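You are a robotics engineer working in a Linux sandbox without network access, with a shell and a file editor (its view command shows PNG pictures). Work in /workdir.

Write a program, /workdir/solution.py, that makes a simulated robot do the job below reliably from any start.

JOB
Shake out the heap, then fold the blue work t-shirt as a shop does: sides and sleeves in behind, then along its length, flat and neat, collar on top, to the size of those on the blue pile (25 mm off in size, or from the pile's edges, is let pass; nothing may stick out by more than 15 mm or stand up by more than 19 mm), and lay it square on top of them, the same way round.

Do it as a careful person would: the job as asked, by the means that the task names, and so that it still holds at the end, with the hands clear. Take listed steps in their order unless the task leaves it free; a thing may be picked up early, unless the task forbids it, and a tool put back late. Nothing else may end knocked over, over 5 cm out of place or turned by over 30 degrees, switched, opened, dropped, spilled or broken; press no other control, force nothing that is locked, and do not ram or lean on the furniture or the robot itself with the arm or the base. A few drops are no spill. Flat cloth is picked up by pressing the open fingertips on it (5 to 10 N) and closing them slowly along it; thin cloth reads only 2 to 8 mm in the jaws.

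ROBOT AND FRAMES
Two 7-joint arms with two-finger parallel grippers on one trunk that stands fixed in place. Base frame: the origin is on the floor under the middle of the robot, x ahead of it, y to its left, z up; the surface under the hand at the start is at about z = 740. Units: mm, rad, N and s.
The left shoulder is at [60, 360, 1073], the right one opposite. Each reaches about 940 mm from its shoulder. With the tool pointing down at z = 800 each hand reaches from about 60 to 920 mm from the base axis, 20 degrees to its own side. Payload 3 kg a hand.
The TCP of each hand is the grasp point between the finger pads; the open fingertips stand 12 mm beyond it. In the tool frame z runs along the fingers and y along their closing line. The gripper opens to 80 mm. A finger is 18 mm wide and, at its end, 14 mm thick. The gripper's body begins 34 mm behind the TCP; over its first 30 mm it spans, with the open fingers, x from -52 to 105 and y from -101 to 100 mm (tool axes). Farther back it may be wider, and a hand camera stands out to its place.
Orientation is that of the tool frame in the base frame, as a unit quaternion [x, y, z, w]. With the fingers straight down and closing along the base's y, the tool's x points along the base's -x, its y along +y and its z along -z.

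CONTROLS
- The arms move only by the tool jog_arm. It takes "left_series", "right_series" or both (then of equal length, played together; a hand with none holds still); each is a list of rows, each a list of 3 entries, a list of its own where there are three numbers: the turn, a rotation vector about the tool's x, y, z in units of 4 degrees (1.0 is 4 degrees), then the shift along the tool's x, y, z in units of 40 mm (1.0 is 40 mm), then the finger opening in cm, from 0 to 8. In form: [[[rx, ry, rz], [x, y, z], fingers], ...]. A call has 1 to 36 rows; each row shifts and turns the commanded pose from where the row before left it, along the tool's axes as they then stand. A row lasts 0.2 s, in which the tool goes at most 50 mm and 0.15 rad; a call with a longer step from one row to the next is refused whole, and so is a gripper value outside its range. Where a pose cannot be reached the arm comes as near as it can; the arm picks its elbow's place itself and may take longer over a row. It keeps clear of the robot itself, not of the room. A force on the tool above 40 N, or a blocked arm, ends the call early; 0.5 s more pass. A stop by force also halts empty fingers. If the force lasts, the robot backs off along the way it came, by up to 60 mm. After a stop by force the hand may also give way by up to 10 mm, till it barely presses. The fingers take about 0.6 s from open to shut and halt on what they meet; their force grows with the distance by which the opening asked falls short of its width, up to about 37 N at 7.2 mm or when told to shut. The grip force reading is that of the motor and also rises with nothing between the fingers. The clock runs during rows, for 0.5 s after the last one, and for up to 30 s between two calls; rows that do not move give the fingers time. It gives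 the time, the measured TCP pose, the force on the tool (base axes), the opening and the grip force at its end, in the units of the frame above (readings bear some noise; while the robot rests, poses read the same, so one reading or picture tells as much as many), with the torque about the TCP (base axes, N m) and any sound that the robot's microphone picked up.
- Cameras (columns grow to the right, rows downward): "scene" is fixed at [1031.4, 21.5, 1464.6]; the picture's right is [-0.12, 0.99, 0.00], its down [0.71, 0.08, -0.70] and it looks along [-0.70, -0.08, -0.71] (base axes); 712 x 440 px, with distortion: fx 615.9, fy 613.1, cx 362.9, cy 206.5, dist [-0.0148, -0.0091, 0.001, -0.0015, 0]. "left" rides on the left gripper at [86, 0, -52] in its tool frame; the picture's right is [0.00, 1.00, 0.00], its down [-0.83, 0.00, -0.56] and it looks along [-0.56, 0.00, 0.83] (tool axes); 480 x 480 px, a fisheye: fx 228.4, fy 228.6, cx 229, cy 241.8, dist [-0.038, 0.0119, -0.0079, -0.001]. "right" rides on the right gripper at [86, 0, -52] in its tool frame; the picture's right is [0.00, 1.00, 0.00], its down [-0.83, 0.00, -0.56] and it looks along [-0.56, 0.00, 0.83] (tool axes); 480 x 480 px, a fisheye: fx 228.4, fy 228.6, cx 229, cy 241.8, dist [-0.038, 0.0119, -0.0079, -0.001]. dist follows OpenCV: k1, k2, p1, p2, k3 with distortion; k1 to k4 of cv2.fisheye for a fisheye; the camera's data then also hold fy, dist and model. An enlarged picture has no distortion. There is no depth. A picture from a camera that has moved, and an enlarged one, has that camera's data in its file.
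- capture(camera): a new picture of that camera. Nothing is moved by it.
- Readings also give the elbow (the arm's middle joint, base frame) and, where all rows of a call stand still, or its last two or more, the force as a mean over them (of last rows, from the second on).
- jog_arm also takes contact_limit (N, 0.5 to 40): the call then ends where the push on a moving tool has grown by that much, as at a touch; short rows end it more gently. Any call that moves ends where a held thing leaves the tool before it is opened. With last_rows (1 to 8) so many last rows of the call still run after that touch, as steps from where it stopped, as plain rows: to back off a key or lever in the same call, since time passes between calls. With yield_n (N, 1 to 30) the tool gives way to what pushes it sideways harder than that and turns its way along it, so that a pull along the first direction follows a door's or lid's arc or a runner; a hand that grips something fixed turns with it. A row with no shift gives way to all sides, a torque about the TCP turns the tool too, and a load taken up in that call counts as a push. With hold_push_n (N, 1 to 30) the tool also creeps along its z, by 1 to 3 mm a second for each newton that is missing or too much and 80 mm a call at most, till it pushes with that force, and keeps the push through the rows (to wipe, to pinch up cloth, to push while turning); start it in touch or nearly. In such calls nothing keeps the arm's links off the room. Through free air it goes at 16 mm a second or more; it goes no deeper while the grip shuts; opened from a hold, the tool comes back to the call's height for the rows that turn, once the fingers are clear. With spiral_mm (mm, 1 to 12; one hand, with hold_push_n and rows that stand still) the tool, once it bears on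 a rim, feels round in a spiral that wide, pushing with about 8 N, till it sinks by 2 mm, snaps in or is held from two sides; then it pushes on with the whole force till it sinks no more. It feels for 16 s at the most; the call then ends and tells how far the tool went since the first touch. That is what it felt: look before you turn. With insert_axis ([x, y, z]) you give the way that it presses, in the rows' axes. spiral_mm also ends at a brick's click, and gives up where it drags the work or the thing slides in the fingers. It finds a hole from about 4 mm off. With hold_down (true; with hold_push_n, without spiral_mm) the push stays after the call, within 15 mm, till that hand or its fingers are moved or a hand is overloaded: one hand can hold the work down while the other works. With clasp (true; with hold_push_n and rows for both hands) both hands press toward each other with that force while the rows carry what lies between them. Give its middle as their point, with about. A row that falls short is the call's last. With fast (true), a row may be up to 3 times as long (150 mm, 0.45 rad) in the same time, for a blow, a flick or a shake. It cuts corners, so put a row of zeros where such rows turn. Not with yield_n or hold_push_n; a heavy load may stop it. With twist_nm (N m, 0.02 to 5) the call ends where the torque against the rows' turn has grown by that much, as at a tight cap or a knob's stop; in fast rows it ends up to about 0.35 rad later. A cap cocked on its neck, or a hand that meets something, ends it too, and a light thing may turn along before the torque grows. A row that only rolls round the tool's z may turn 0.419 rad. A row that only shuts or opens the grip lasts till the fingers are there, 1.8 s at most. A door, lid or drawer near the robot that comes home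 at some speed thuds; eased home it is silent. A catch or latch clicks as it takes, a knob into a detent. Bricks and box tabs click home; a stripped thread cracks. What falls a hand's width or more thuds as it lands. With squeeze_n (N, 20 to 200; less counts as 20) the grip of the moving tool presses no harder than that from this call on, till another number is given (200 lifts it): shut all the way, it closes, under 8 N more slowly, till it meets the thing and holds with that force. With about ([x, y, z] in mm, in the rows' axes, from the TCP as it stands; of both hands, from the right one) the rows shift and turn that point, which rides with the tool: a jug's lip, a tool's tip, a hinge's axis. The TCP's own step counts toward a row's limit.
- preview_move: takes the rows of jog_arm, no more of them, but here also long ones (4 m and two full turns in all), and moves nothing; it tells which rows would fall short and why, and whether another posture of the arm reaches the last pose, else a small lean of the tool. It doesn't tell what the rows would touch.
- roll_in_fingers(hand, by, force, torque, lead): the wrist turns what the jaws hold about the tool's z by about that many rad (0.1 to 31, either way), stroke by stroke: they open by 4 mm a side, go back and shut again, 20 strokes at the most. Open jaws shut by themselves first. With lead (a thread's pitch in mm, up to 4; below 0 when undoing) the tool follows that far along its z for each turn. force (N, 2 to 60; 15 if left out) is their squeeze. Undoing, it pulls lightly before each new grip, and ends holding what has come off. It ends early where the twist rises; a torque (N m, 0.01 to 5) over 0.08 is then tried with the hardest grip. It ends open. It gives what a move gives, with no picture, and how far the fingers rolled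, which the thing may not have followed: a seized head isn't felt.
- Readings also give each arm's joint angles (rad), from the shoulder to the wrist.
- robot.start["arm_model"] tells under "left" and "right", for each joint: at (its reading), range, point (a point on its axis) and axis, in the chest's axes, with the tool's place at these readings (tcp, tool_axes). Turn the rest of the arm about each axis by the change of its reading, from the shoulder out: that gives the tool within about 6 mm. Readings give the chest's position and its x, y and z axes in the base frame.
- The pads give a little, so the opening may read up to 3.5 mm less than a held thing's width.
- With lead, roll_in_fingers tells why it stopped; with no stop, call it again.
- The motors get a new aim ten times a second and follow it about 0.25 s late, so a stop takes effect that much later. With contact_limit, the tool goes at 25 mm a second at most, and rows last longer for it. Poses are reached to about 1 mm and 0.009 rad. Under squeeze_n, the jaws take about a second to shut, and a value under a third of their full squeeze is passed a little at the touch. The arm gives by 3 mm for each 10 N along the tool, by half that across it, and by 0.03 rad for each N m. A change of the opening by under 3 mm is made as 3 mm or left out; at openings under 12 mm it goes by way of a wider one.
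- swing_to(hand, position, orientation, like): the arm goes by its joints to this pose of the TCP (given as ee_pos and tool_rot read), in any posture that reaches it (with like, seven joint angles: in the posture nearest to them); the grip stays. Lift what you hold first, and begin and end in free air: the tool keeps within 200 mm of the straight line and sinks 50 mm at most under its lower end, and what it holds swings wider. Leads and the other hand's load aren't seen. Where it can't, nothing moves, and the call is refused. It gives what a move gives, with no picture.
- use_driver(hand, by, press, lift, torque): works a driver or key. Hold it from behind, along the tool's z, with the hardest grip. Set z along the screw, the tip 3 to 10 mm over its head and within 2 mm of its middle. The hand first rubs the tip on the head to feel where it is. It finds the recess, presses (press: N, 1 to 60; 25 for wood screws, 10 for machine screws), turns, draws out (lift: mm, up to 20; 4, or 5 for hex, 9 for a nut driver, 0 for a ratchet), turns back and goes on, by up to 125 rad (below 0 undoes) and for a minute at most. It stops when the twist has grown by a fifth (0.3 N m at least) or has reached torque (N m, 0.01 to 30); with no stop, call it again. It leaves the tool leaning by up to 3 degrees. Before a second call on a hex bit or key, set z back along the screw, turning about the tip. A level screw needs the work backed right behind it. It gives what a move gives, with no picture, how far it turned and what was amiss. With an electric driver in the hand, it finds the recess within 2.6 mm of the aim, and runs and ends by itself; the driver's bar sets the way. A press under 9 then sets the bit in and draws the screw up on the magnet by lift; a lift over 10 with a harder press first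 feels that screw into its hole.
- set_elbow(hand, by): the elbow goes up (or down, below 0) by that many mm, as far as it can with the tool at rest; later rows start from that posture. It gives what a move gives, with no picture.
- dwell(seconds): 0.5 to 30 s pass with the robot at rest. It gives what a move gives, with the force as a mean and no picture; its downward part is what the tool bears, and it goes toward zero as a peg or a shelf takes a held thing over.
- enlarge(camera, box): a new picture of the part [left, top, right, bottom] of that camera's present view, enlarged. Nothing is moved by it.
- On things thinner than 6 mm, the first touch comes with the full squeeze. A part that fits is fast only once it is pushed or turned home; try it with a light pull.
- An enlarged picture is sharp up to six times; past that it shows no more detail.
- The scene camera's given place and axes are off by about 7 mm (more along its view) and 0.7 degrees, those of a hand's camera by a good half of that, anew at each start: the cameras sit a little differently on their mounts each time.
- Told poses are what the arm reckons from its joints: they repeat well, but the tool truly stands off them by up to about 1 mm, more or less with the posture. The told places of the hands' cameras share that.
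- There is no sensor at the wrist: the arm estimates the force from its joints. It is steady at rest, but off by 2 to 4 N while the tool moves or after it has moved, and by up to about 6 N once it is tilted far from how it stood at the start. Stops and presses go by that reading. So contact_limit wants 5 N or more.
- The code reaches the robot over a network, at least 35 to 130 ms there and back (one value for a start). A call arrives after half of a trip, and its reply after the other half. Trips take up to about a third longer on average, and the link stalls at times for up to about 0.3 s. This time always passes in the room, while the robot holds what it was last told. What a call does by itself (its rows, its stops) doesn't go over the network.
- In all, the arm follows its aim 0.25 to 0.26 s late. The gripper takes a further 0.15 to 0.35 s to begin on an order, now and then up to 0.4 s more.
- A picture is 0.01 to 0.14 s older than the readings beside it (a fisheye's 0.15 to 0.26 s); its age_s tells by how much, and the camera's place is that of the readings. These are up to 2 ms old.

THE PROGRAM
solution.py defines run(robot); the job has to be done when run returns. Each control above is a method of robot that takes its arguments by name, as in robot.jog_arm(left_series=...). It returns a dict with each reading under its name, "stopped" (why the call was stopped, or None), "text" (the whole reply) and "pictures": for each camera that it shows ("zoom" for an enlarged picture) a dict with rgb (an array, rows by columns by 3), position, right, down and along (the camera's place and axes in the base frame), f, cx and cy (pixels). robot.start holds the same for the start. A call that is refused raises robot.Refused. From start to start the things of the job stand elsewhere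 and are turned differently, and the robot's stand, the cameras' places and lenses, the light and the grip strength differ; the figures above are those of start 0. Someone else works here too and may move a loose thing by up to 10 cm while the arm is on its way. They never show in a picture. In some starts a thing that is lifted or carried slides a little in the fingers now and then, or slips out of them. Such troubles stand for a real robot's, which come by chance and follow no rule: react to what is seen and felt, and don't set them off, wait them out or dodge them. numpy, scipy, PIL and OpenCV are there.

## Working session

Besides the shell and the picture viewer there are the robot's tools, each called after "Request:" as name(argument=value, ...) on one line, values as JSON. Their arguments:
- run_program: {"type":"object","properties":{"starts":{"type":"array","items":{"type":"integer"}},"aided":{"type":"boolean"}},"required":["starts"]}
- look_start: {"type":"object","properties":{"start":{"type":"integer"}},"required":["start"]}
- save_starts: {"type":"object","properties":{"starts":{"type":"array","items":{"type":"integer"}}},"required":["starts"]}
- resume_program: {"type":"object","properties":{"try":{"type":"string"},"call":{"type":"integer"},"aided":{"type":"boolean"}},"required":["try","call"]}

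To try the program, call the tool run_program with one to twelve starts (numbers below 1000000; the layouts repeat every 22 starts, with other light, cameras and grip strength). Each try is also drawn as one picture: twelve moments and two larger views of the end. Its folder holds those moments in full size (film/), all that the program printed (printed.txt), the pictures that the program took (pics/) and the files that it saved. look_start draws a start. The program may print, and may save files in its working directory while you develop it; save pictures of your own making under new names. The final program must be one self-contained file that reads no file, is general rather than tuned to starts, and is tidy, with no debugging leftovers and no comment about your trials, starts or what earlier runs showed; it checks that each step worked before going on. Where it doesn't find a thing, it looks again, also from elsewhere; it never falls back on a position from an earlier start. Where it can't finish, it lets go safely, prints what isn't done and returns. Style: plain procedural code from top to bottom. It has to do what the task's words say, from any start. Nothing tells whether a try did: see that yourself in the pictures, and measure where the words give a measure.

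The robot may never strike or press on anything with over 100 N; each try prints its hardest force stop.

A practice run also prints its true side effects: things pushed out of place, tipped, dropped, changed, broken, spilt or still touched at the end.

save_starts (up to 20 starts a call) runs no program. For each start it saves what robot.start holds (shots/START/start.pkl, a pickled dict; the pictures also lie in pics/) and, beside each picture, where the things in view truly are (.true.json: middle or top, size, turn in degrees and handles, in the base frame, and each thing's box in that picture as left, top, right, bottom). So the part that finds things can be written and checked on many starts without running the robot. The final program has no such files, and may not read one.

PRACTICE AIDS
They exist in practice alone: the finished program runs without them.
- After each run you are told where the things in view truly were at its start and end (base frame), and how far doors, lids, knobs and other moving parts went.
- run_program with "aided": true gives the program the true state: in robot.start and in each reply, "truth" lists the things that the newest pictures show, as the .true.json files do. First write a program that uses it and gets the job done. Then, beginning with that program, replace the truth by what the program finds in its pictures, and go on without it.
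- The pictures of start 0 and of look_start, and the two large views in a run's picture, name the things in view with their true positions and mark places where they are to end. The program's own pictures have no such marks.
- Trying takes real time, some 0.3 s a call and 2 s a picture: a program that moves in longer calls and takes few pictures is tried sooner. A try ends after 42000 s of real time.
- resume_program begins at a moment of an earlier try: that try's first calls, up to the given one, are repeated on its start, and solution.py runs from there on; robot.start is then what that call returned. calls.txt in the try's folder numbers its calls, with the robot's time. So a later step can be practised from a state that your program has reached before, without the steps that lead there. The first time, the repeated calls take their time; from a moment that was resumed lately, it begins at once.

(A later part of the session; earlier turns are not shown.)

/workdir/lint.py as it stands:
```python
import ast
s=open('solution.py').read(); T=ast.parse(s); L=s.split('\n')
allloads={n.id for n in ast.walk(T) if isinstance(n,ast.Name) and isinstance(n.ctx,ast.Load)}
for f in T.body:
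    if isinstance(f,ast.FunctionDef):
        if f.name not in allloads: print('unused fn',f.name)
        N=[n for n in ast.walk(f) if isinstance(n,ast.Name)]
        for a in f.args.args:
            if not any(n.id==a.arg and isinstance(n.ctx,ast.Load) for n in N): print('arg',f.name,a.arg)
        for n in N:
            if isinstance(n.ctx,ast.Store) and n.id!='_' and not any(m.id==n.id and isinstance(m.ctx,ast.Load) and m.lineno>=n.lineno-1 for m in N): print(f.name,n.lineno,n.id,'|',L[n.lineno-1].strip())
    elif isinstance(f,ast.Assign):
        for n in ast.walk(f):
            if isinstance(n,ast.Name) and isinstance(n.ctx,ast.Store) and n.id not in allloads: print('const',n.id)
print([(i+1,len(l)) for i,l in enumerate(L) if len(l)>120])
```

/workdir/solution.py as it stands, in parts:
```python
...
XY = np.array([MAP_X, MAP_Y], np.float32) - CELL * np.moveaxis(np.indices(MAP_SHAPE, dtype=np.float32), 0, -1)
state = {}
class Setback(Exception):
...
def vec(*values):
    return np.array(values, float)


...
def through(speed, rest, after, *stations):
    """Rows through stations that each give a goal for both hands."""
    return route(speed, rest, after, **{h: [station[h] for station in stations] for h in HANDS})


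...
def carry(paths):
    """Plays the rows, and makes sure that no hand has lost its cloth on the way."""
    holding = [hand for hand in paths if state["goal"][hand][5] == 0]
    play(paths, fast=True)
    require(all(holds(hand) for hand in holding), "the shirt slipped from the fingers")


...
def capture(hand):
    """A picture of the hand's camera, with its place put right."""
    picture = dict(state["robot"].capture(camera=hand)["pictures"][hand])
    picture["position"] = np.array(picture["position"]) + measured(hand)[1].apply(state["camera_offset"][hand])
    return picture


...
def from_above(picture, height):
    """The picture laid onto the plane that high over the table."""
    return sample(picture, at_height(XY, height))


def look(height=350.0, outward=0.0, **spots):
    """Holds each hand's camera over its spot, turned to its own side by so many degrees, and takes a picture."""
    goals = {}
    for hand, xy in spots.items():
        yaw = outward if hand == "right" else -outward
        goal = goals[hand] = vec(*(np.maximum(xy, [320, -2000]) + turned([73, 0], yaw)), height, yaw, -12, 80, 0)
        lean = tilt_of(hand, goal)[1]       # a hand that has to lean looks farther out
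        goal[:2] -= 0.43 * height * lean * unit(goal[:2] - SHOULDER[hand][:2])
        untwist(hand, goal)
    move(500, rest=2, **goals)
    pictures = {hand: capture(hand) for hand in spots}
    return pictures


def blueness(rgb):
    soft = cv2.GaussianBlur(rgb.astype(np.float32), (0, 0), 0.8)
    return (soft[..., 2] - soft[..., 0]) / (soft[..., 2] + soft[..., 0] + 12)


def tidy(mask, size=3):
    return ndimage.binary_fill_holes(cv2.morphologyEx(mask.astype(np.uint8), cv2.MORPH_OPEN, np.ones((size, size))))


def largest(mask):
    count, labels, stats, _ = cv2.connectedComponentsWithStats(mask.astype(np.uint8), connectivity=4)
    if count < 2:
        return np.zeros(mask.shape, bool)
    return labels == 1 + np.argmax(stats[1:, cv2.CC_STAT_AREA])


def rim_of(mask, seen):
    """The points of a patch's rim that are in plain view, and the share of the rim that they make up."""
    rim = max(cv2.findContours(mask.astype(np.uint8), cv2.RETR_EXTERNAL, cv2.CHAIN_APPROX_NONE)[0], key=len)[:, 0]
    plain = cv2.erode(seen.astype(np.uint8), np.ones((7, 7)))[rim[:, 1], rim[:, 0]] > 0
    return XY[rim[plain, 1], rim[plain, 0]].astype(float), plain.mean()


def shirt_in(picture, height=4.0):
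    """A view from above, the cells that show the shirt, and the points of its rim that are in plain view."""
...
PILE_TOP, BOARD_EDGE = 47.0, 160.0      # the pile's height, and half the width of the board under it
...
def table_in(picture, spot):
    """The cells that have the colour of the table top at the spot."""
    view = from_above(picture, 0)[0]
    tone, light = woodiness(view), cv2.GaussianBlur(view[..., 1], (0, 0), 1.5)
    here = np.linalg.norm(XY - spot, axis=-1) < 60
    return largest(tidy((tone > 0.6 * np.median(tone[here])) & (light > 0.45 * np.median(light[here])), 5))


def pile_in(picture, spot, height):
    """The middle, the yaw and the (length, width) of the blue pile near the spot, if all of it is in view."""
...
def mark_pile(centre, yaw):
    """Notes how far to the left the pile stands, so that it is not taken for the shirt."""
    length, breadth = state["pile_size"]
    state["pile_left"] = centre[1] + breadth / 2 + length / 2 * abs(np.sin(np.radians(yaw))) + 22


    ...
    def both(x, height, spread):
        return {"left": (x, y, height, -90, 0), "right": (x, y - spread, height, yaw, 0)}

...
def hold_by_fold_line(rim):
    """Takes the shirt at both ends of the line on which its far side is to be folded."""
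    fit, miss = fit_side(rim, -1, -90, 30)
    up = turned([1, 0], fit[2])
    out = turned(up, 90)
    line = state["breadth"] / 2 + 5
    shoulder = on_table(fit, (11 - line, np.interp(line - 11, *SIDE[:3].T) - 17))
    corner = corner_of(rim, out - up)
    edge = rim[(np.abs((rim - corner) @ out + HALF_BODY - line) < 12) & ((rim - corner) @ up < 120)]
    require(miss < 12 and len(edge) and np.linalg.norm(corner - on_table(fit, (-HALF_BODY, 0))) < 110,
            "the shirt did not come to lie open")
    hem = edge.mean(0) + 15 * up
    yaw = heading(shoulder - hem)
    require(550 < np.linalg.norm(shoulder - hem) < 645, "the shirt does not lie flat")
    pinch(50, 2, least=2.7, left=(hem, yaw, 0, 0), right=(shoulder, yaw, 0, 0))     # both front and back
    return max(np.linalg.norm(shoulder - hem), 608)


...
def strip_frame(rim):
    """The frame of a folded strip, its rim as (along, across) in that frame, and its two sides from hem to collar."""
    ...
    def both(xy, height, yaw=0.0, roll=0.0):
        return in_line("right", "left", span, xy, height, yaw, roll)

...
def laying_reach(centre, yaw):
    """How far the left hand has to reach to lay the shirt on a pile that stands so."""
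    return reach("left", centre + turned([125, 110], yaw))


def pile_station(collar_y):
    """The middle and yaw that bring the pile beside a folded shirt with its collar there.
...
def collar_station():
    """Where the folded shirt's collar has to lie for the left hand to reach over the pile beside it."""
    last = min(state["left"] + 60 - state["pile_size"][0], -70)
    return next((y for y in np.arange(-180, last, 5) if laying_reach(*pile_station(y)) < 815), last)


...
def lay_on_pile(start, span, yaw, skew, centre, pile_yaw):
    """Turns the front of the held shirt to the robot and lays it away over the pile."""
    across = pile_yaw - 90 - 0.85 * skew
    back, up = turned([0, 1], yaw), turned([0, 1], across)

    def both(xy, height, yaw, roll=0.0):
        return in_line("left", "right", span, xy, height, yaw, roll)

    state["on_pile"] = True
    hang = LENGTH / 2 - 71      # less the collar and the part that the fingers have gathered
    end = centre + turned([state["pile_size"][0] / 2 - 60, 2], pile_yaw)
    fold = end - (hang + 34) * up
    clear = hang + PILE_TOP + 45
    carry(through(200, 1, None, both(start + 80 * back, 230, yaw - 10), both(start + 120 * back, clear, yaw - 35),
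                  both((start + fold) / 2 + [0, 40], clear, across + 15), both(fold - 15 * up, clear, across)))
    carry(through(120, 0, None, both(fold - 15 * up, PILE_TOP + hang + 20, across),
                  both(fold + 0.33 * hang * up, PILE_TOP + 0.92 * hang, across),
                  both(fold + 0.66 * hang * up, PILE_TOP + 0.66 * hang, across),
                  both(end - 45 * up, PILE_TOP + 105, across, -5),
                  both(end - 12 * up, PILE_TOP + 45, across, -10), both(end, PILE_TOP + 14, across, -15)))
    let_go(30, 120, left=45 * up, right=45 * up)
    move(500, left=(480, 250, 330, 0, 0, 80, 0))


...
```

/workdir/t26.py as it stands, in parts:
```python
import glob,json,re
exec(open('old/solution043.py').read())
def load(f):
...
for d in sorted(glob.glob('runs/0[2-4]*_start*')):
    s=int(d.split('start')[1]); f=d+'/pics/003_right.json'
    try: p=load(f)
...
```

```bash
cd /workdir && python3 - <<'E'
s=open('old/solution043.py').read()
def rep(a,b):
    global s
    assert s.count(a)==1,a
    s=s.replace(a,b)
rep('''    pictures = {hand: capture(hand) for hand in spots}
    return pictures
''','''    return {hand: capture(hand) for hand in spots}
''')
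rep('line = state["breadth"] / 2 + 5','line = state["breadth"] / 2 + 12')
rep('[state["pile_size"][0] / 2 - 60, 2]','[state["pile_size"][0] / 2 - 57, 2]')
rep('''    clear = hang + PILE_TOP + 45
''','''    clear = hang + PILE_TOP + 45
    roll = np.clip(0.4 * (fold[0] - 300), -20, 0)       # keeps the left hand off the right shoulder at a near pile
''')
rep('''                  both((start + fold) / 2 + [0, 40], clear, across + 15), both(fold - 15 * up, clear, across)))
    carry(through(120, 0, None, both(fold - 15 * up, PILE_TOP + hang + 20, across),
                  both(fold + 0.33 * hang * up, PILE_TOP + 0.92 * hang, across),
''','''                  both((start + fold) / 2 + [0, 40], clear, across + 15), both(fold - 15 * up, clear, across, roll)))
    carry(through(120, 0, None, both(fold - 15 * up, PILE_TOP + hang + 20, across, roll),
                  both(fold + 0.33 * hang * up, PILE_TOP + 0.92 * hang, across, roll / 2),
''')
open('solution.py','w').write(s)
E
diff old/solution043.py solution.py; python3 lint.py; python3 -c "import solution"; cp solution.py old/solution047.py
```

```text
341,342c341
<     pictures = {hand: capture(hand) for hand in spots}
<     return pictures
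---
>     return {hand: capture(hand) for hand in spots}
682c681
<     line = state["breadth"] / 2 + 5
---
>     line = state["breadth"] / 2 + 12
920c919
<     end = centre + turned([state["pile_size"][0] / 2 - 60, 2], pile_yaw)
---
>     end = centre + turned([state["pile_size"][0] / 2 - 57, 2], pile_yaw)
922a922
>     roll = np.clip(0.4 * (fold[0] - 300), -20, 0)       # keeps the left hand off the right shoulder at a near pile
924,926c924,926
<                   both((start + fold) / 2 + [0, 40], clear, across + 15), both(fold - 15 * up, clear, across)))
<     carry(through(120, 0, None, both(fold - 15 * up, PILE_TOP + hang + 20, across),
<                   both(fold + 0.33 * hang * up, PILE_TOP + 0.92 * hang, across),
---
>                   both((start + fold) / 2 + [0, 40], clear, across + 15), both(fold - 15 * up, clear, across, roll)))
>     carry(through(120, 0, None, both(fold - 15 * up, PILE_TOP + hang + 20, across, roll),
>                   both(fold + 0.33 * hang * up, PILE_TOP + 0.92 * hang, across, roll / 2),
find_pile 436 aim | aim = pile[0]
unused fn run
[]
```

Request:
run_program(starts=[88,89,90,93,96,101,102,105,106,108])

```text
start 88: the program ran to its end; ended at 419 s after 226 calls; force stops 1, the hardest at 40 N; side effects: tee board was pushed out of place; picture: runs/047_start88/film.png
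truly, at the start (base frame, mm): blue work t-shirt middle [649.0, -9.0, 784.0], its own corners (two of the hem, then the upper outer ends) [[631.0, 84.0, 744.0], [669.0, -18.0, 742.0], [513.0, 58.0, 752.0], [702.0, 65.0, 741.0]], the middle of its top edge [628.0, -123.0, 744.0], 12% lying open
truly, at the end (base frame, mm): blue work t-shirt middle [532.0, -441.0, 798.0], its own corners (two of the hem, then the upper outer ends) [[637.0, -324.0, 800.0], [658.0, -439.0, 799.0], [557.0, -429.0, 792.0], [580.0, -458.0, 801.0]], the middle of its top edge [674.0, -355.0, 789.0], 28% lying open; folded blue t-shirt middle [535.0, -423.0, 777.0], turned -62.0 degrees; folded blue t-shirt middle [543.0, -421.0, 757.0], turned -65.0 degrees
Setback: the pile was not found
Setback: the pile was not found
Setback: the pile was not found
Not done: the pile's board is not back in its place; the pile was not found

start 89: the program ran to its end; ended at 393 s after 196 calls; force stops 0; side effects: none; picture: runs/047_start89/film.png
truly, at the start (base frame, mm): blue work t-shirt middle [536.0, 62.0, 784.0], its own corners (two of the hem, then the upper outer ends) [[516.0, 155.0, 744.0], [557.0, 54.0, 742.0], [398.0, 125.0, 752.0], [588.0, 139.0, 741.0]], the middle of its top edge [519.0, -52.0, 744.0], 12% lying open
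truly, at the end (base frame, mm): blue work t-shirt middle [467.0, -796.0, 798.0], its own corners (two of the hem, then the upper outer ends) [[625.0, -750.0, 789.0], [620.0, -841.0, 796.0], [516.0, -745.0, 797.0], [507.0, -857.0, 801.0]], the middle of its top edge [629.0, -810.0, 793.0], 26% lying open; folded blue t-shirt middle [469.0, -788.0, 777.0], turned -96.0 degrees; folded blue t-shirt middle [485.0, -791.0, 757.0], turned -98.0 degrees; shirt board middle [476.0, -785.0, 744.0], turned -97.0 degrees

start 90: the program ran to its end; ended at 394 s after 199 calls; force stops 0; side effects: none; picture: runs/047_start90/film.png
truly, at the start (base frame, mm): blue work t-shirt middle [613.0, 98.0, 784.0], its own corners (two of the hem, then the upper outer ends) [[568.0, 181.0, 744.0], [635.0, 96.0, 742.0], [463.0, 119.0, 752.0], [641.0, 185.0, 741.0]], the middle of its top edge [629.0, -17.0, 744.0], 12% lying open
truly, at the end (base frame, mm): blue work t-shirt middle [560.0, -755.0, 798.0], its own corners (two of the hem, then the upper outer ends) [[711.0, -704.0, 794.0], [676.0, -804.0, 798.0], [593.0, -710.0, 795.0], [585.0, -804.0, 810.0]], the middle of its top edge [725.0, -755.0, 789.0], 27% lying open; folded blue t-shirt middle [574.0, -750.0, 777.0], turned -90.0 degrees; folded blue t-shirt middle [591.0, -747.0, 757.0], turned -93.0 degrees; shirt board middle [581.0, -746.0, 744.0], turned -91.0 degrees

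start 93: the program ran to its end; ended at 392 s after 199 calls; force stops 0; side effects: none; picture: runs/047_start93/film.png
truly, at the start (base frame, mm): blue work t-shirt middle [496.0, 8.0, 784.0], its own corners (two of the hem, then the upper outer ends) [[475.0, 101.0, 744.0], [517.0, 0.0, 742.0], [358.0, 71.0, 752.0], [547.0, 84.0, 741.0]], the middle of its top edge [479.0, -106.0, 744.0], 12% lying open
truly, at the end (base frame, mm): blue work t-shirt middle [451.0, -680.0, 798.0], its own corners (two of the hem, then the upper outer ends) [[601.0, -635.0, 796.0], [562.0, -764.0, 802.0], [491.0, -637.0, 792.0], [465.0, -727.0, 801.0]], the middle of its top edge [619.0, -690.0, 789.0], 28% lying open; folded blue t-shirt middle [461.0, -677.0, 777.0], turned -90.0 degrees; folded blue t-shirt middle [478.0, -673.0, 757.0], turned -92.0 degrees; shirt board middle [467.0, -673.0, 744.0], turned -91.0 degrees

start 96: the program ran to its end; ended at 2512 s after 1058 calls; force stops 0; side effects: none; picture: runs/047_start96/film.png
truly, at the start (base frame, mm): blue work t-shirt middle [673.0, 89.0, 784.0], its own corners (two of the hem, then the upper outer ends) [[628.0, 172.0, 744.0], [695.0, 87.0, 742.0], [523.0, 110.0, 752.0], [701.0, 176.0, 741.0]], the middle of its top edge [689.0, -26.0, 744.0], 12% lying open
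truly, at the end (base frame, mm): blue work t-shirt middle [572.0, 119.0, 754.0], its own corners (two of the hem, then the upper outer ends) [[509.0, -13.0, 766.0], [675.0, 19.0, 762.0], [576.0, 44.0, 759.0], [655.0, 58.0, 745.0]], the middle of its top edge [538.0, -67.0, 743.0], 28% lying open; folded blue t-shirt middle [630.0, -628.0, 777.0], turned -97.0 degrees; folded blue t-shirt middle [650.0, -632.0, 757.0], turned -98.0 degrees; shirt board middle [640.0, -625.0, 744.0], turned -96.0 degrees
Setback: the folded shirt has the wrong size
Setback: the shirt is not in view
Setback: stopped in row 18 (right hand): the held thing left the tool; the commanded pose is now the measured one
Setback: the shirt was not taken by an end
Setback: no shoulder came to lie flat
Setback: the shirt was not taken by an end
Setback: the shirt was not taken by an end
Setback: the folded shirt has the wrong size
Setback: the shirt is not in view
Setback: no shoulder came to lie flat
Setback: the shirt was not taken by an end
Setback: the shirt is not in view
Setback: the folded shirt has the wrong size
Setback: the shirt was not taken by an end
Setback: the shirt is not in view
Setback: no shoulder came to lie flat
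Setback: no shoulder came to lie flat
Setback: stopped in row 10 (right hand): the held thing left the tool; the commanded pose is now the measured one
Setback: no shoulder came to lie flat
Setback: the topmost shirt does not lie face up
Setback: the shirt is not in view
Setback: no shoulder came to lie flat
Setback: no shoulder came to lie flat
Setback: no shoulder came to lie flat
Setback: no shoulder came to lie flat
Setback: no shoulder came to lie flat
Setback: stopped in row 16 (right hand): the held thing left the tool; the commanded pose is now the measured one
Setback: the shirt is not in view
Setback: the shirt was not taken by an end
Setback: no shoulder came to lie flat
Setback: no shoulder came to lie flat
Setback: the folded shirt has the wrong size
Not done: the shirt does not lie neatly folded on the pile; the folded shirt has the wrong size

start 101: the program ran to its end; ended at 364 s after 198 calls; force stops 0; side effects: none; picture: runs/047_start101/film.png
truly, at the start (base frame, mm): blue work t-shirt middle [493.0, 9.0, 784.0], its own corners (two of the hem, then the upper outer ends) [[479.0, 103.0, 744.0], [513.0, -1.0, 742.0], [360.0, 81.0, 752.0], [549.0, 81.0, 741.0]], the middle of its top edge [468.0, -104.0, 744.0], 12% lying open
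truly, at the end (base frame, mm): blue work t-shirt middle [454.0, -714.0, 797.0], its own corners (two of the hem, then the upper outer ends) [[595.0, -649.0, 793.0], [603.0, -765.0, 797.0], [482.0, -659.0, 797.0], [506.0, -758.0, 801.0]], the middle of its top edge [624.0, -703.0, 789.0], 28% lying open; folded blue t-shirt middle [467.0, -713.0, 777.0], turned -85.0 degrees; folded blue t-shirt middle [482.0, -702.0, 757.0], turned -87.0 degrees; shirt board middle [473.0, -708.0, 744.0], turned -86.0 degrees

start 102: the program ran to its end; ended at 389 s after 198 calls; force stops 0; side effects: none; picture: runs/047_start102/film.png
truly, at the start (base frame, mm): blue work t-shirt middle [524.0, 99.0, 784.0], its own corners (two of the hem, then the upper outer ends) [[523.0, 194.0, 744.0], [542.0, 87.0, 742.0], [402.0, 188.0, 752.0], [589.0, 163.0, 741.0]], the middle of its top edge [484.0, -10.0, 744.0], 12% lying open
truly, at the end (base frame, mm): blue work t-shirt middle [446.0, -668.0, 798.0], its own corners (two of the hem, then the upper outer ends) [[592.0, -610.0, 794.0], [586.0, -724.0, 799.0], [478.0, -613.0, 799.0], [455.0, -713.0, 808.0]], the middle of its top edge [614.0, -649.0, 789.0], 27% lying open; folded blue t-shirt middle [468.0, -669.0, 777.0], turned -84.0 degrees; folded blue t-shirt middle [482.0, -657.0, 757.0], turned -86.0 degrees; shirt board middle [474.0, -664.0, 744.0], turned -85.0 degrees

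start 105: the program ran to its end; ended at 400 s after 194 calls; force stops 0; side effects: none; picture: runs/047_start105/film.png
truly, at the start (base frame, mm): blue work t-shirt middle [535.0, 73.0, 784.0], its own corners (two of the hem, then the upper outer ends) [[506.0, 164.0, 744.0], [556.0, 67.0, 742.0], [392.0, 123.0, 752.0], [579.0, 153.0, 741.0]], the middle of its top edge [529.0, -42.0, 744.0], 12% lying open
truly, at the end (base frame, mm): blue work t-shirt middle [462.0, -746.0, 798.0], its own corners (two of the hem, then the upper outer ends) [[622.0, -705.0, 793.0], [575.0, -851.0, 797.0], [503.0, -701.0, 793.0], [478.0, -800.0, 807.0]], the middle of its top edge [629.0, -757.0, 793.0], 27% lying open; folded blue t-shirt middle [469.0, -740.0, 777.0], turned -95.0 degrees; folded blue t-shirt middle [485.0, -743.0, 757.0], turned -98.0 degrees; shirt board middle [476.0, -736.0, 744.0], turned -96.0 degrees

start 106: the program ran to its end; ended at 378 s after 200 calls; force stops 0; side effects: none; picture: runs/047_start106/film.png
truly, at the start (base frame, mm): blue work t-shirt middle [532.0, -8.0, 784.0], its own corners (two of the hem, then the upper outer ends) [[505.0, 83.0, 744.0], [553.0, -15.0, 742.0], [390.0, 44.0, 752.0], [578.0, 71.0, 741.0]], the middle of its top edge [524.0, -123.0, 744.0], 12% lying open
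truly, at the end (base frame, mm): blue work t-shirt middle [456.0, -779.0, 798.0], its own corners (two of the hem, then the upper outer ends) [[608.0, -747.0, 794.0], [549.0, -892.0, 799.0], [505.0, -741.0, 792.0], [469.0, -819.0, 803.0]], the middle of its top edge [628.0, -796.0, 789.0], 27% lying open; folded blue t-shirt middle [472.0, -775.0, 777.0], turned -95.0 degrees; folded blue t-shirt middle [488.0, -778.0, 757.0], turned -97.0 degrees; shirt board middle [479.0, -772.0, 744.0], turned -96.0 degrees

start 108: the program ran to its end; ended at 376 s after 201 calls; force stops 0; side effects: none; picture: runs/047_start108/film.png
truly, at the start (base frame, mm): blue work t-shirt middle [561.0, 98.0, 784.0], its own corners (two of the hem, then the upper outer ends) [[527.0, 187.0, 744.0], [583.0, 93.0, 742.0], [416.0, 140.0, 752.0], [601.0, 181.0, 741.0]], the middle of its top edge [561.0, -17.0, 744.0], 12% lying open
truly, at the end (base frame, mm): blue work t-shirt middle [502.0, -703.0, 798.0], its own corners (two of the hem, then the upper outer ends) [[639.0, -616.0, 798.0], [633.0, -783.0, 797.0], [556.0, -658.0, 793.0], [519.0, -753.0, 799.0]], the middle of its top edge [667.0, -657.0, 789.0], 27% lying open; folded blue t-shirt middle [519.0, -692.0, 777.0], turned -79.0 degrees; folded blue t-shirt middle [532.0, -677.0, 757.0], turned -82.0 degrees; shirt board middle [525.0, -686.0, 744.0], turned -81.0 degrees
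```

```bash
cd /workdir && sed -n 185,226p runs/047_start88/calls.txt | tr '\n' ';'; ls runs/047_start88/pics/*.png | tail -22 | xargs -n1 basename | tr '\n' ' '; echo; ls runs/047_start96/pics/*.png | xargs -n1 basename | sort -n | tr '\n' ' ' | sed 's/.png//g; s/_right/r/g; s/_left/l/g'; echo; cat montage.py raw.py | head -60
```

```text
185 371.8 s jog_arm;186 372.9 s jog_arm;187 373.9 s jog_arm;188 375.2 s jog_arm;189 377.7 s jog_arm;190 377.8 s capture;191 379.1 s jog_arm;192 379.2 s capture;193 380.8 s jog_arm;194 380.8 s capture;195 382.2 s jog_arm;196 382.3 s capture;197 384.1 s jog_arm;198 385.0 s jog_arm;199 387.1 s jog_arm;200 389.2 s jog_arm;201 391.1 s jog_arm;202 391.1 s capture;203 392.5 s jog_arm;204 392.6 s capture;205 394.2 s jog_arm;206 394.2 s capture;207 395.7 s jog_arm;208 395.8 s capture;209 397.6 s jog_arm;210 398.6 s jog_arm;211 400.2 s jog_arm;212 402.4 s jog_arm;213 404.2 s jog_arm;214 404.2 s capture;215 405.6 s jog_arm;216 405.7 s capture;217 407.4 s jog_arm;218 407.5 s capture;219 408.9 s jog_arm;220 408.9 s capture;221 410.7 s jog_arm;222 412.4 s jog_arm;223 414.1 s jog_arm;224 416.1 s jog_arm;225 417.2 s jog_arm;226 419.2 s jog_arm;187_right.png 189_right.png 199_right.png 201_right.png 203_right.png 205_right.png 207_right.png 209_right.png 212_right.png 214_right.png 222_right.png 224_right.png 226_right.png 228_right.png 235_right.png 237_right.png 239_right.png 241_right.png 247_right.png 250_right.png 252_right.png 254_right.png 
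000l 000r 000_scene 002l 003r 005r 006l 009r 010l 012r 016r 018r 025l 035r 049l 050r 062l 063r 072l 073r 083l 084r 090r 092r 094r 096r 104l 113r 115r 117r 123l 136r 138r 141r 152r 155r 161l 173r 175r 177r 183l 191r 203r 205r 207r 213l 225r 227r 229r 235l 247r 249r 251r 257l 265r 278l 279r 287l 288r 295l 296r 302r 304r 306r 308r 315l 324r 326r 328r 334l 345r 347r 349r 355l 362r 374r 376r 378r 383l 395r 397r 399r 404l 416r 418r 420r 425l 433r 445l 446r 454l 455r 462l 463r 469r 471r 478l 486r 488r 490r 496l 507r 509r 511r 516l 528r 530r 532r 537l 544r 556r 558r 560r 565l 573r 584r 586r 588r 598r 600r 602r 608l 615r 626r 628r 630r 636l 643r 656l 657r 665l 666r 673l 674r 679r 681r 688l 692r 694r 708r 710r 712r 714r 716r 718r 720r 723l 734r 736r 738r 740r 742r 744r 750r 752r 755r 757r 759r 761r 770r 786r 789r 791r 796l 808r 810r 812r 817l 824r 835r 837r 839r 845l 852r 863r 865r 867r 872l 880r 891r 893r 895r 900l 907r 919r 921r 923r 928l 935r 947r 949r 951r 962r 964r 969l 980r 982r 984r 989l 1000r 1002r 1004r 1010l 1017r 1028r 1030r 1032r 1037l 1044r 1057r 1059r 1061r 1066l 1073r 1085l 1086r 1093l 1094r 1102l 1103r 1108r 1110r 1112r 1114r 1121l 
import sys, cv2, numpy as np
def montage(files, out, cols, w):
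    ims=[]
    for f in files:
        im=cv2.imread(f); s=w/im.shape[1]; im=cv2.resize(im,None,fx=s,fy=s,interpolation=cv2.INTER_AREA if s<1 else cv2.INTER_CUBIC)
        cv2.putText(im,f[-28:],(3,12),0,0.4,(0,255,255),1); ims.append(im)
    h=max(i.shape[0] for i in ims); rows=(len(ims)+cols-1)//cols
    M=np.zeros((rows*h,cols*w,3),np.uint8)
    for k,i in enumerate(ims): M[k//cols*h:k//cols*h+i.shape[0],k%cols*w:k%cols*w+i.shape[1]]=i[:,:w]
    cv2.imwrite(out,M)
if __name__=='__main__': montage(sys.argv[4:],sys.argv[1],int(sys.argv[2]),int(sys.argv[3]))
import cv2,glob,sys,pickle,numpy as np
rows=[]
for a in sys.argv[1:]:
    d,n=a.split(':'); f=sorted(glob.glob(f'runs/{d}/views_pile*.pkl'))[int(n)]
    P=pickle.load(open(f,'rb'))[0]; ims=[]
    for k in (0,2,3,5):
        im=np.clip(P[k]['raw'][::-1,::-1,::-1]*1.35,0,255).astype('u1'); im=im[110:400,60:440] if k<3 else im[170:460,60:440]
        im=cv2.resize(im,None,fx=1.3,fy=1.3,interpolation=cv2.INTER_CUBIC); cv2.putText(im,a,(5,18),0,0.6,(0,0,255),2); ims.append(im)
    rows.append(np.hstack(ims))
cv2.imwrite('m2.png',np.vstack(rows))
```

View /workdir/runs/047_start88/film.png

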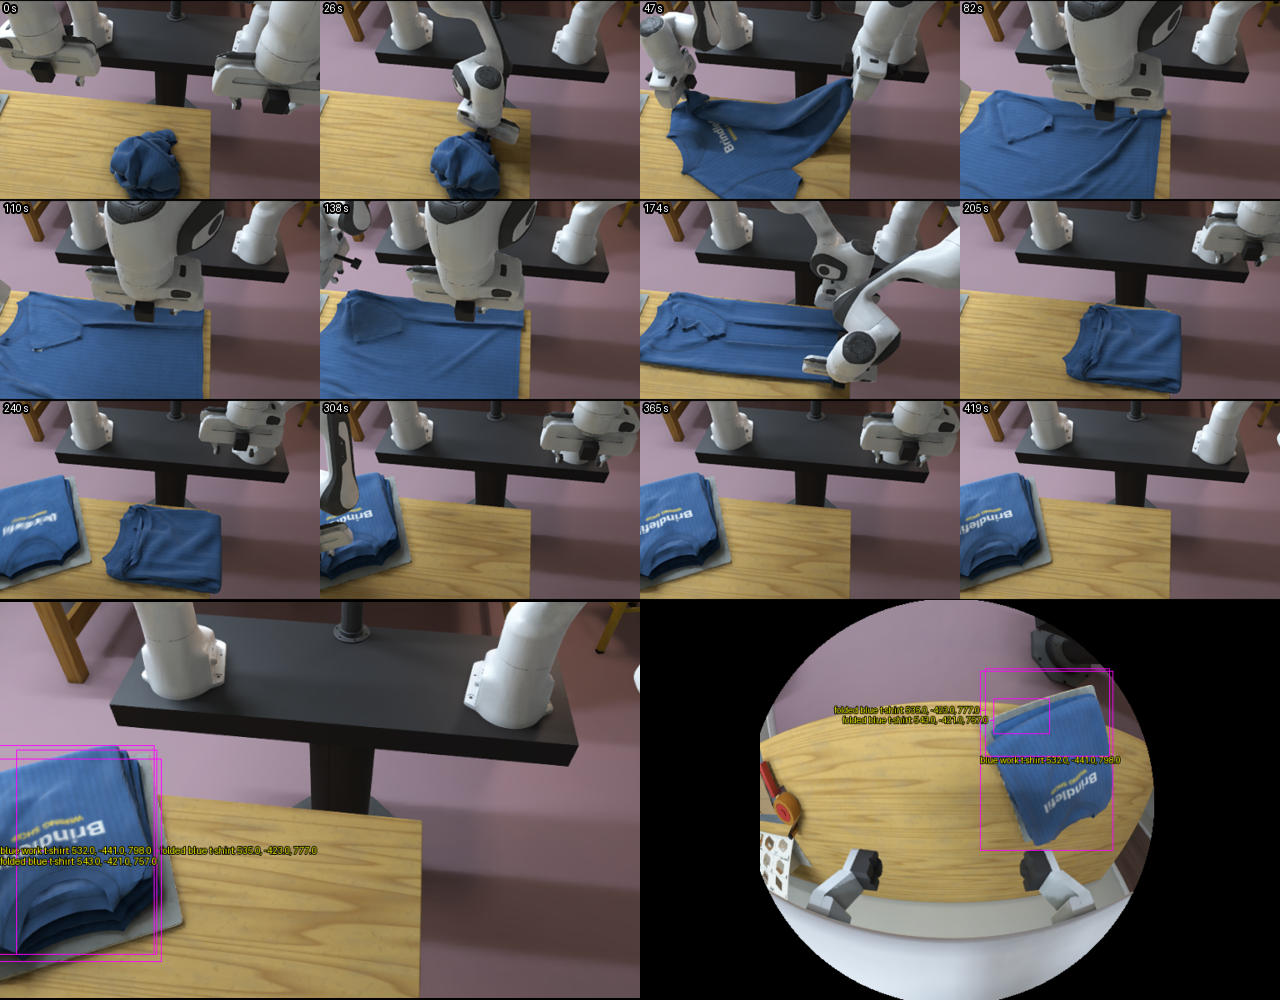

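```bash
cd /workdir && ls runs/047_start88/pics/*.png | xargs -n1 basename | sort -n | tr '\n' ' ' | sed 's/.png//g; s/_right/r/g; s/_left/l/g'; echo; cat > t27.py <<'E'
import glob,json,sys
exec(open('solution.py').read())
def load(f):
    p=json.load(open(f)); p['rgb']=cv2.imread(f[:-5]+'.png')[...,::-1].copy(); p['position']=np.array(p['position']); return p
d='runs/047_start88/pics/'
fs=sorted(glob.glob(d+'*.json'),key=lambda f:int(f.split('/')[-1].split('_')[0]))
state['pile_left']=-520
for f in fs:
    n=int(f.split('/')[-1].split('_')[0])
    if 95<n<206 or n<14 and 'right' in f:
        p=load(f)
        if 'left' in f:
            state['pile_left']=-520 if n<120 else -200
            print(n,'left',np.round(p['position']),'collar',shirt_in(p,14)[2][:,1].min()); continue
        if p['position'][2]<1085: continue
        out=[]
        for b in (0,-180,-220):
            state['pile_bound']=b
            r=pile_in(p,p['position'][:2],PILE_TOP+(20 if n>150 else 0))
            out.append(r and (np.round(r[0]),round(r[1],1),np.round(r[2])))
        print(n,np.round(p['position']),out)
E
python3 t27.py; python3 montage.py m1.png 4 400 runs/047_start88/pics/{012,199,201,203}_right.png
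```

```text
000l 000r 000_scene 002l 003r 005r 006l 009r 010l 012r 016r 018r 025l 035r 049l 050r 061l 062r 074l 075r 084l 085r 091r 093r 095r 097r 106l 110r 113r 128r 130r 132r 134r 137r 139r 141r 145l 159r 161r 163r 165r 167r 169r 179r 181r 183r 185r 187r 189r 199r 201r 203r 205r 207r 209r 212r 214r 222r 224r 226r 228r 235r 237r 239r 241r 247r 250r 252r 254r 
0 [ 517. -205. 1132.] [None, None, None]
3 [ 468. -720. 1211.] [(array([ 607., -714.]), 7.4, array([349., 278.])), (array([ 607., -714.]), 7.4, array([349., 278.])), (array([ 607., -714.]), 7.4, array([349., 278.]))]
5 [ 607. -716. 1120.] [(array([ 615., -719.]), 7.4, array([350., 278.])), (array([ 615., -719.]), 7.4, array([350., 278.])), (array([ 615., -719.]), 7.4, array([350., 278.]))]
9 [ 606. -713. 1119.] [(array([ 612., -714.]), 7.5, array([349., 278.])), (array([ 612., -714.]), 7.5, array([349., 278.])), (array([ 612., -714.]), 7.5, array([349., 278.]))]
12 [ 599. -710. 1157.] [(array([ 611., -713.]), 7.3, array([349., 278.])), (array([ 611., -713.]), 7.3, array([349., 278.])), (array([ 611., -713.]), 7.3, array([349., 278.]))]
106 left [ 552.   20. 1121.] collar -148.0
110 [ 602. -708. 1155.] [(array([ 611., -713.]), 7.4, array([349., 279.])), (array([ 611., -713.]), 7.4, array([349., 279.])), (array([ 611., -713.]), 7.4, array([349., 279.]))]
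113 [ 602. -708. 1155.] [(array([ 611., -714.]), 7.2, array([349., 278.])), (array([ 611., -714.]), 7.2, array([349., 278.])), (array([ 611., -714.]), 7.2, array([349., 278.]))]
128 [ 526. -428. 1159.] [(array([ 527., -424.]), 27.8, array([352., 279.])), (array([ 527., -424.]), 27.8, array([352., 279.])), (array([ 527., -424.]), 27.8, array([352., 279.]))]
145 left [ 552.   20. 1122.] collar -146.0
```

View /workdir/m1.png

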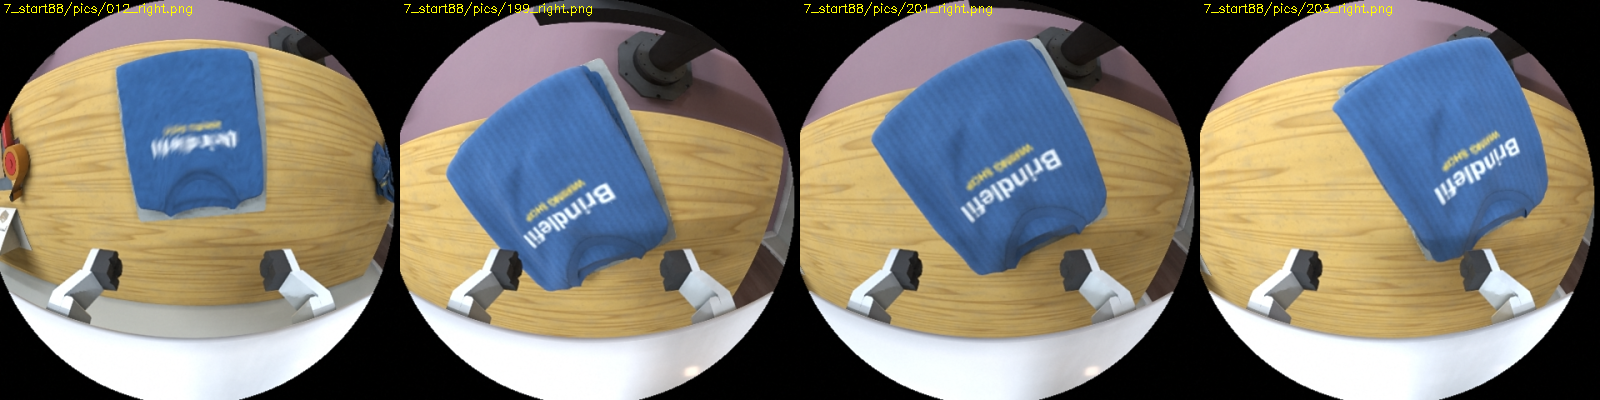

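```bash
cd /workdir && cat > t28.py <<'E'
import glob,json,sys
exec(open('solution.py').read())
def load(f):
    p=json.load(open(f)); p['rgb']=cv2.imread(f[:-5]+'.png')[...,::-1].copy(); p['position']=np.array(p['position']); return p
d='runs/047_start88/pics/'
T=[]
for n in (128,212,214,222,224,226,228):
    p=load(d+f'{n}_right.json'); state['pile_bound']=-163; h=PILE_TOP+20*(n>150)
    r=pile_in(p,p['position'][:2],h)
    view, seen = from_above(p, h - 6)
    mask = largest(tidy((blueness(view) > 0.25) & seen & (np.abs(XY[..., 1] - p['position'][1]) < 330)& (XY[..., 1] < state["pile_bound"]), 5))
    rim,share=rim_of(mask,seen)
    print(n,np.round(p['position']),r and (np.round(r[0]),round(r[1],1),np.round(r[2])),mask.sum()*4,share,cv2.minAreaRect(rim.astype(np.float32)))
    v=view[...,::-1].copy(); v[mask^ndimage.binary_erosion(mask)]=(0,0,255); v=v[160:460,330:620].copy(); cv2.putText(v,str(n),(3,13),0,0.5,(0,255,255),1); T.append(v)
T.append(0*T[0])
cv2.imwrite('m1.png',np.vstack([np.hstack(T[:4]),np.hstack(T[4:])]))
E
python3 t28.py; sed -n 176,190p runs/047_start88/calls.txt | tr '\n' ';'
```

```text
128 [ 526. -428. 1159.] (array([ 527., -424.]), 27.8, array([352., 279.])) 91804 1.0 ((527.5467529296875, -424.52020263671875), (350.4208068847656, 279.39794921875), 27.992053985595703)
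212 [ 532. -426. 1178.] (array([ 533., -429.]), 31.6, array([348., 287.])) 91888 1.0 ((530.955078125, -426.5281066894531), (346.6192321777344, 291.0753479003906), 32.0053825378418)
214 [ 532. -424. 1178.] (array([ 533., -429.]), 31.5, array([347., 286.])) 91728 1.0 ((531.0933837890625, -426.40557861328125), (346.4617614746094, 290.69427490234375), 31.930679321289062)
222 [ 598. -703. 1176.] None 52764 0.8554006968641115 ((547.0923461914062, -461.6615905761719), (342.58392333984375, 226.73545837402344), 29.744882583618164)
224 [ 553. -815. 1167.] None 22948 0.7861635220125787 ((557.5067138671875, -527.0786743164062), (304.9154052734375, 113.05223846435547), 27.49913787841797)
226 [ 614. -563. 1178.] None 89256 0.8613861386138614 ((534.0769653320312, -429.3846740722656), (348.0414123535156, 287.7605285644531), 29.744882583618164)
228 [ 643. -671. 1163.] None 33124 0.7093023255813954 ((605.6785278320312, -506.09381103515625), (329.8443908691406, 161.97674560546875), 55.561012268066406)
176 361.4 s capture;177 362.8 s jog_arm;178 362.9 s capture;179 365.2 s jog_arm;180 365.3 s capture;181 366.5 s jog_arm;182 366.5 s capture;183 369.6 s swing_to;184 370.4 s jog_arm;185 371.8 s jog_arm;186 372.9 s jog_arm;187 373.9 s jog_arm;188 375.2 s jog_arm;189 377.7 s jog_arm;190 377.8 s capture;
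```

View /workdir/m1.png

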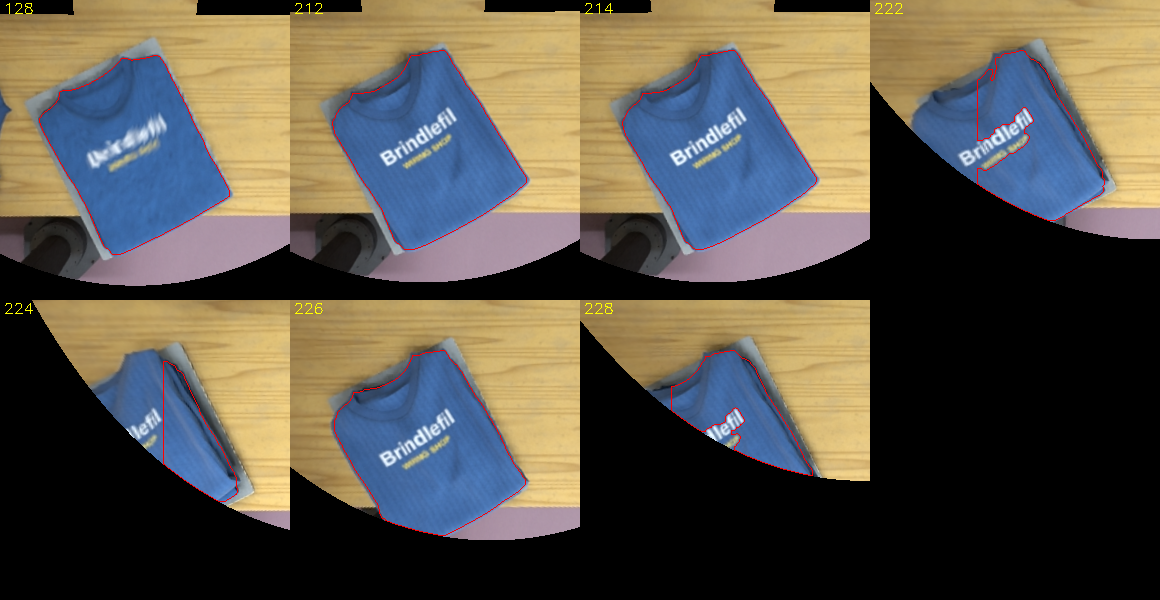

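```bash
cd /workdir && cat > t29.py <<'E'
import glob,json,sys
exec(open('solution.py').read())
def load(f):
    p=json.load(open(f)); p['rgb']=cv2.imread(f[:-5]+'.png')[...,::-1].copy(); p['position']=np.array(p['position']); return p
d='runs/047_start96/pics/'
state['pile_bound']=0
p=load(d+'012_right.json'); c,y,z=pile_in(p,p['position'][:2],PILE_TOP); print(c,y,z)
state.update(pile=c,pile_yaw=y,pile_size=z,breadth=z[1]-8); mark_pile(c,y)
wood = table_in(load(d+'003_right.json'), vec(c[0] - 60, state["pile_left"] + 120))
columns = np.nonzero((XY[0, :, 1] < -250) & (XY[0, :, 1] > -900) & wood.any(0))[0]
state["near"] = float(np.percentile([XY[wood[:, k], k, 0].min() for k in columns], 30))
wood = table_in(load(d+'002_left.json'), vec(c[0] - 120, max(state["pile_left"] + 120, -380)))
rows = np.nonzero((abs(XY[:, 0, 0] - state["near"] - 120) < 110) & wood.any(1))[0]
state["left"] = float(np.percentile([XY[r, wood[r], 1].max() for r in rows], 75))
print(state['near'],state['left'],state['pile_left'],'collar station',collar_station(),pile_station(collar_station()),laying_reach(*pile_station(collar_station())))
T=[]
for n in ('090_right','092_right','094_right','096_right','104_left','302_right','304_right','306_right','308_right','315_left','469_right','471_right','478_left','688_left','1121_left'):
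    p=load(d+n+'.json'); h=14 if 'left' in n else 5
    view,mask,rim=shirt_in(p,h)
    if 'left' in n:
        (crease, up, out), along, across, sides = strip_frame(rim)
        print(n,np.ptp(along), np.round(np.ptp(sides, axis=1)),'y',rim[:,1].min(),rim[:,1].max())
    else: print(n,np.round(p['position']),rim[:,1].min())
    v=np.clip(view[...,::-1]*1.3,0,255).astype('u1'); v[mask^ndimage.binary_erosion(mask)]=(0,0,255); v=v[160:430,70:400].copy(); cv2.putText(v,n,(3,13),0,0.5,(0,255,255),1); T.append(v)
cv2.imwrite('m1.png',np.vstack([np.hstack(T[i:i+5]) for i in (0,5,10)]))
E
python3 t29.py
```

```text
[ 620.22684204 -613.08826181] -6.221961986665974 [334.60736055 267.85402903]
390.0 282.0 -439.02880503814225 collar station -75 (array([ 594.21610255, -301.90419284]), 15.778038013334026) 814.0434773198747
090_right [ 337.  347. 1097.] -94.0
092_right [ 339.  346. 1109.] -96.0
094_right [ 339.  345. 1125.] -84.0
096_right [344. 150. 978.] -82.0
104_left 370.16765204072 [268. 274. 276. 277. 273. 271. 279. 278.] y -88.0 280.0
302_right [ 337.  347. 1095.] -98.0
304_right [ 337.  348. 1114.] -90.0
306_right [ 338.  346. 1126.] -80.0
308_right [342. 152. 979.] -78.0
315_left 367.8799901455641 [276. 274. 274. 276. 274. 272. 270. 272.] y -84.0 284.0
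469_right [ 335.  348. 1095.] -82.0
471_right [343. 153. 978.] -86.0
478_left 371.1222388073802 [278. 272. 272. 272. 272. 274. 268. 266.] y -94.0 278.0
688_left 354.163022428751 [266. 265. 262. 264. 265. 269. 265. 267.] y -82.0 274.0
1121_left 369.4013628344983 [258. 264. 266. 266. 266. 266. 262. 266.] y -78.0 292.0
```

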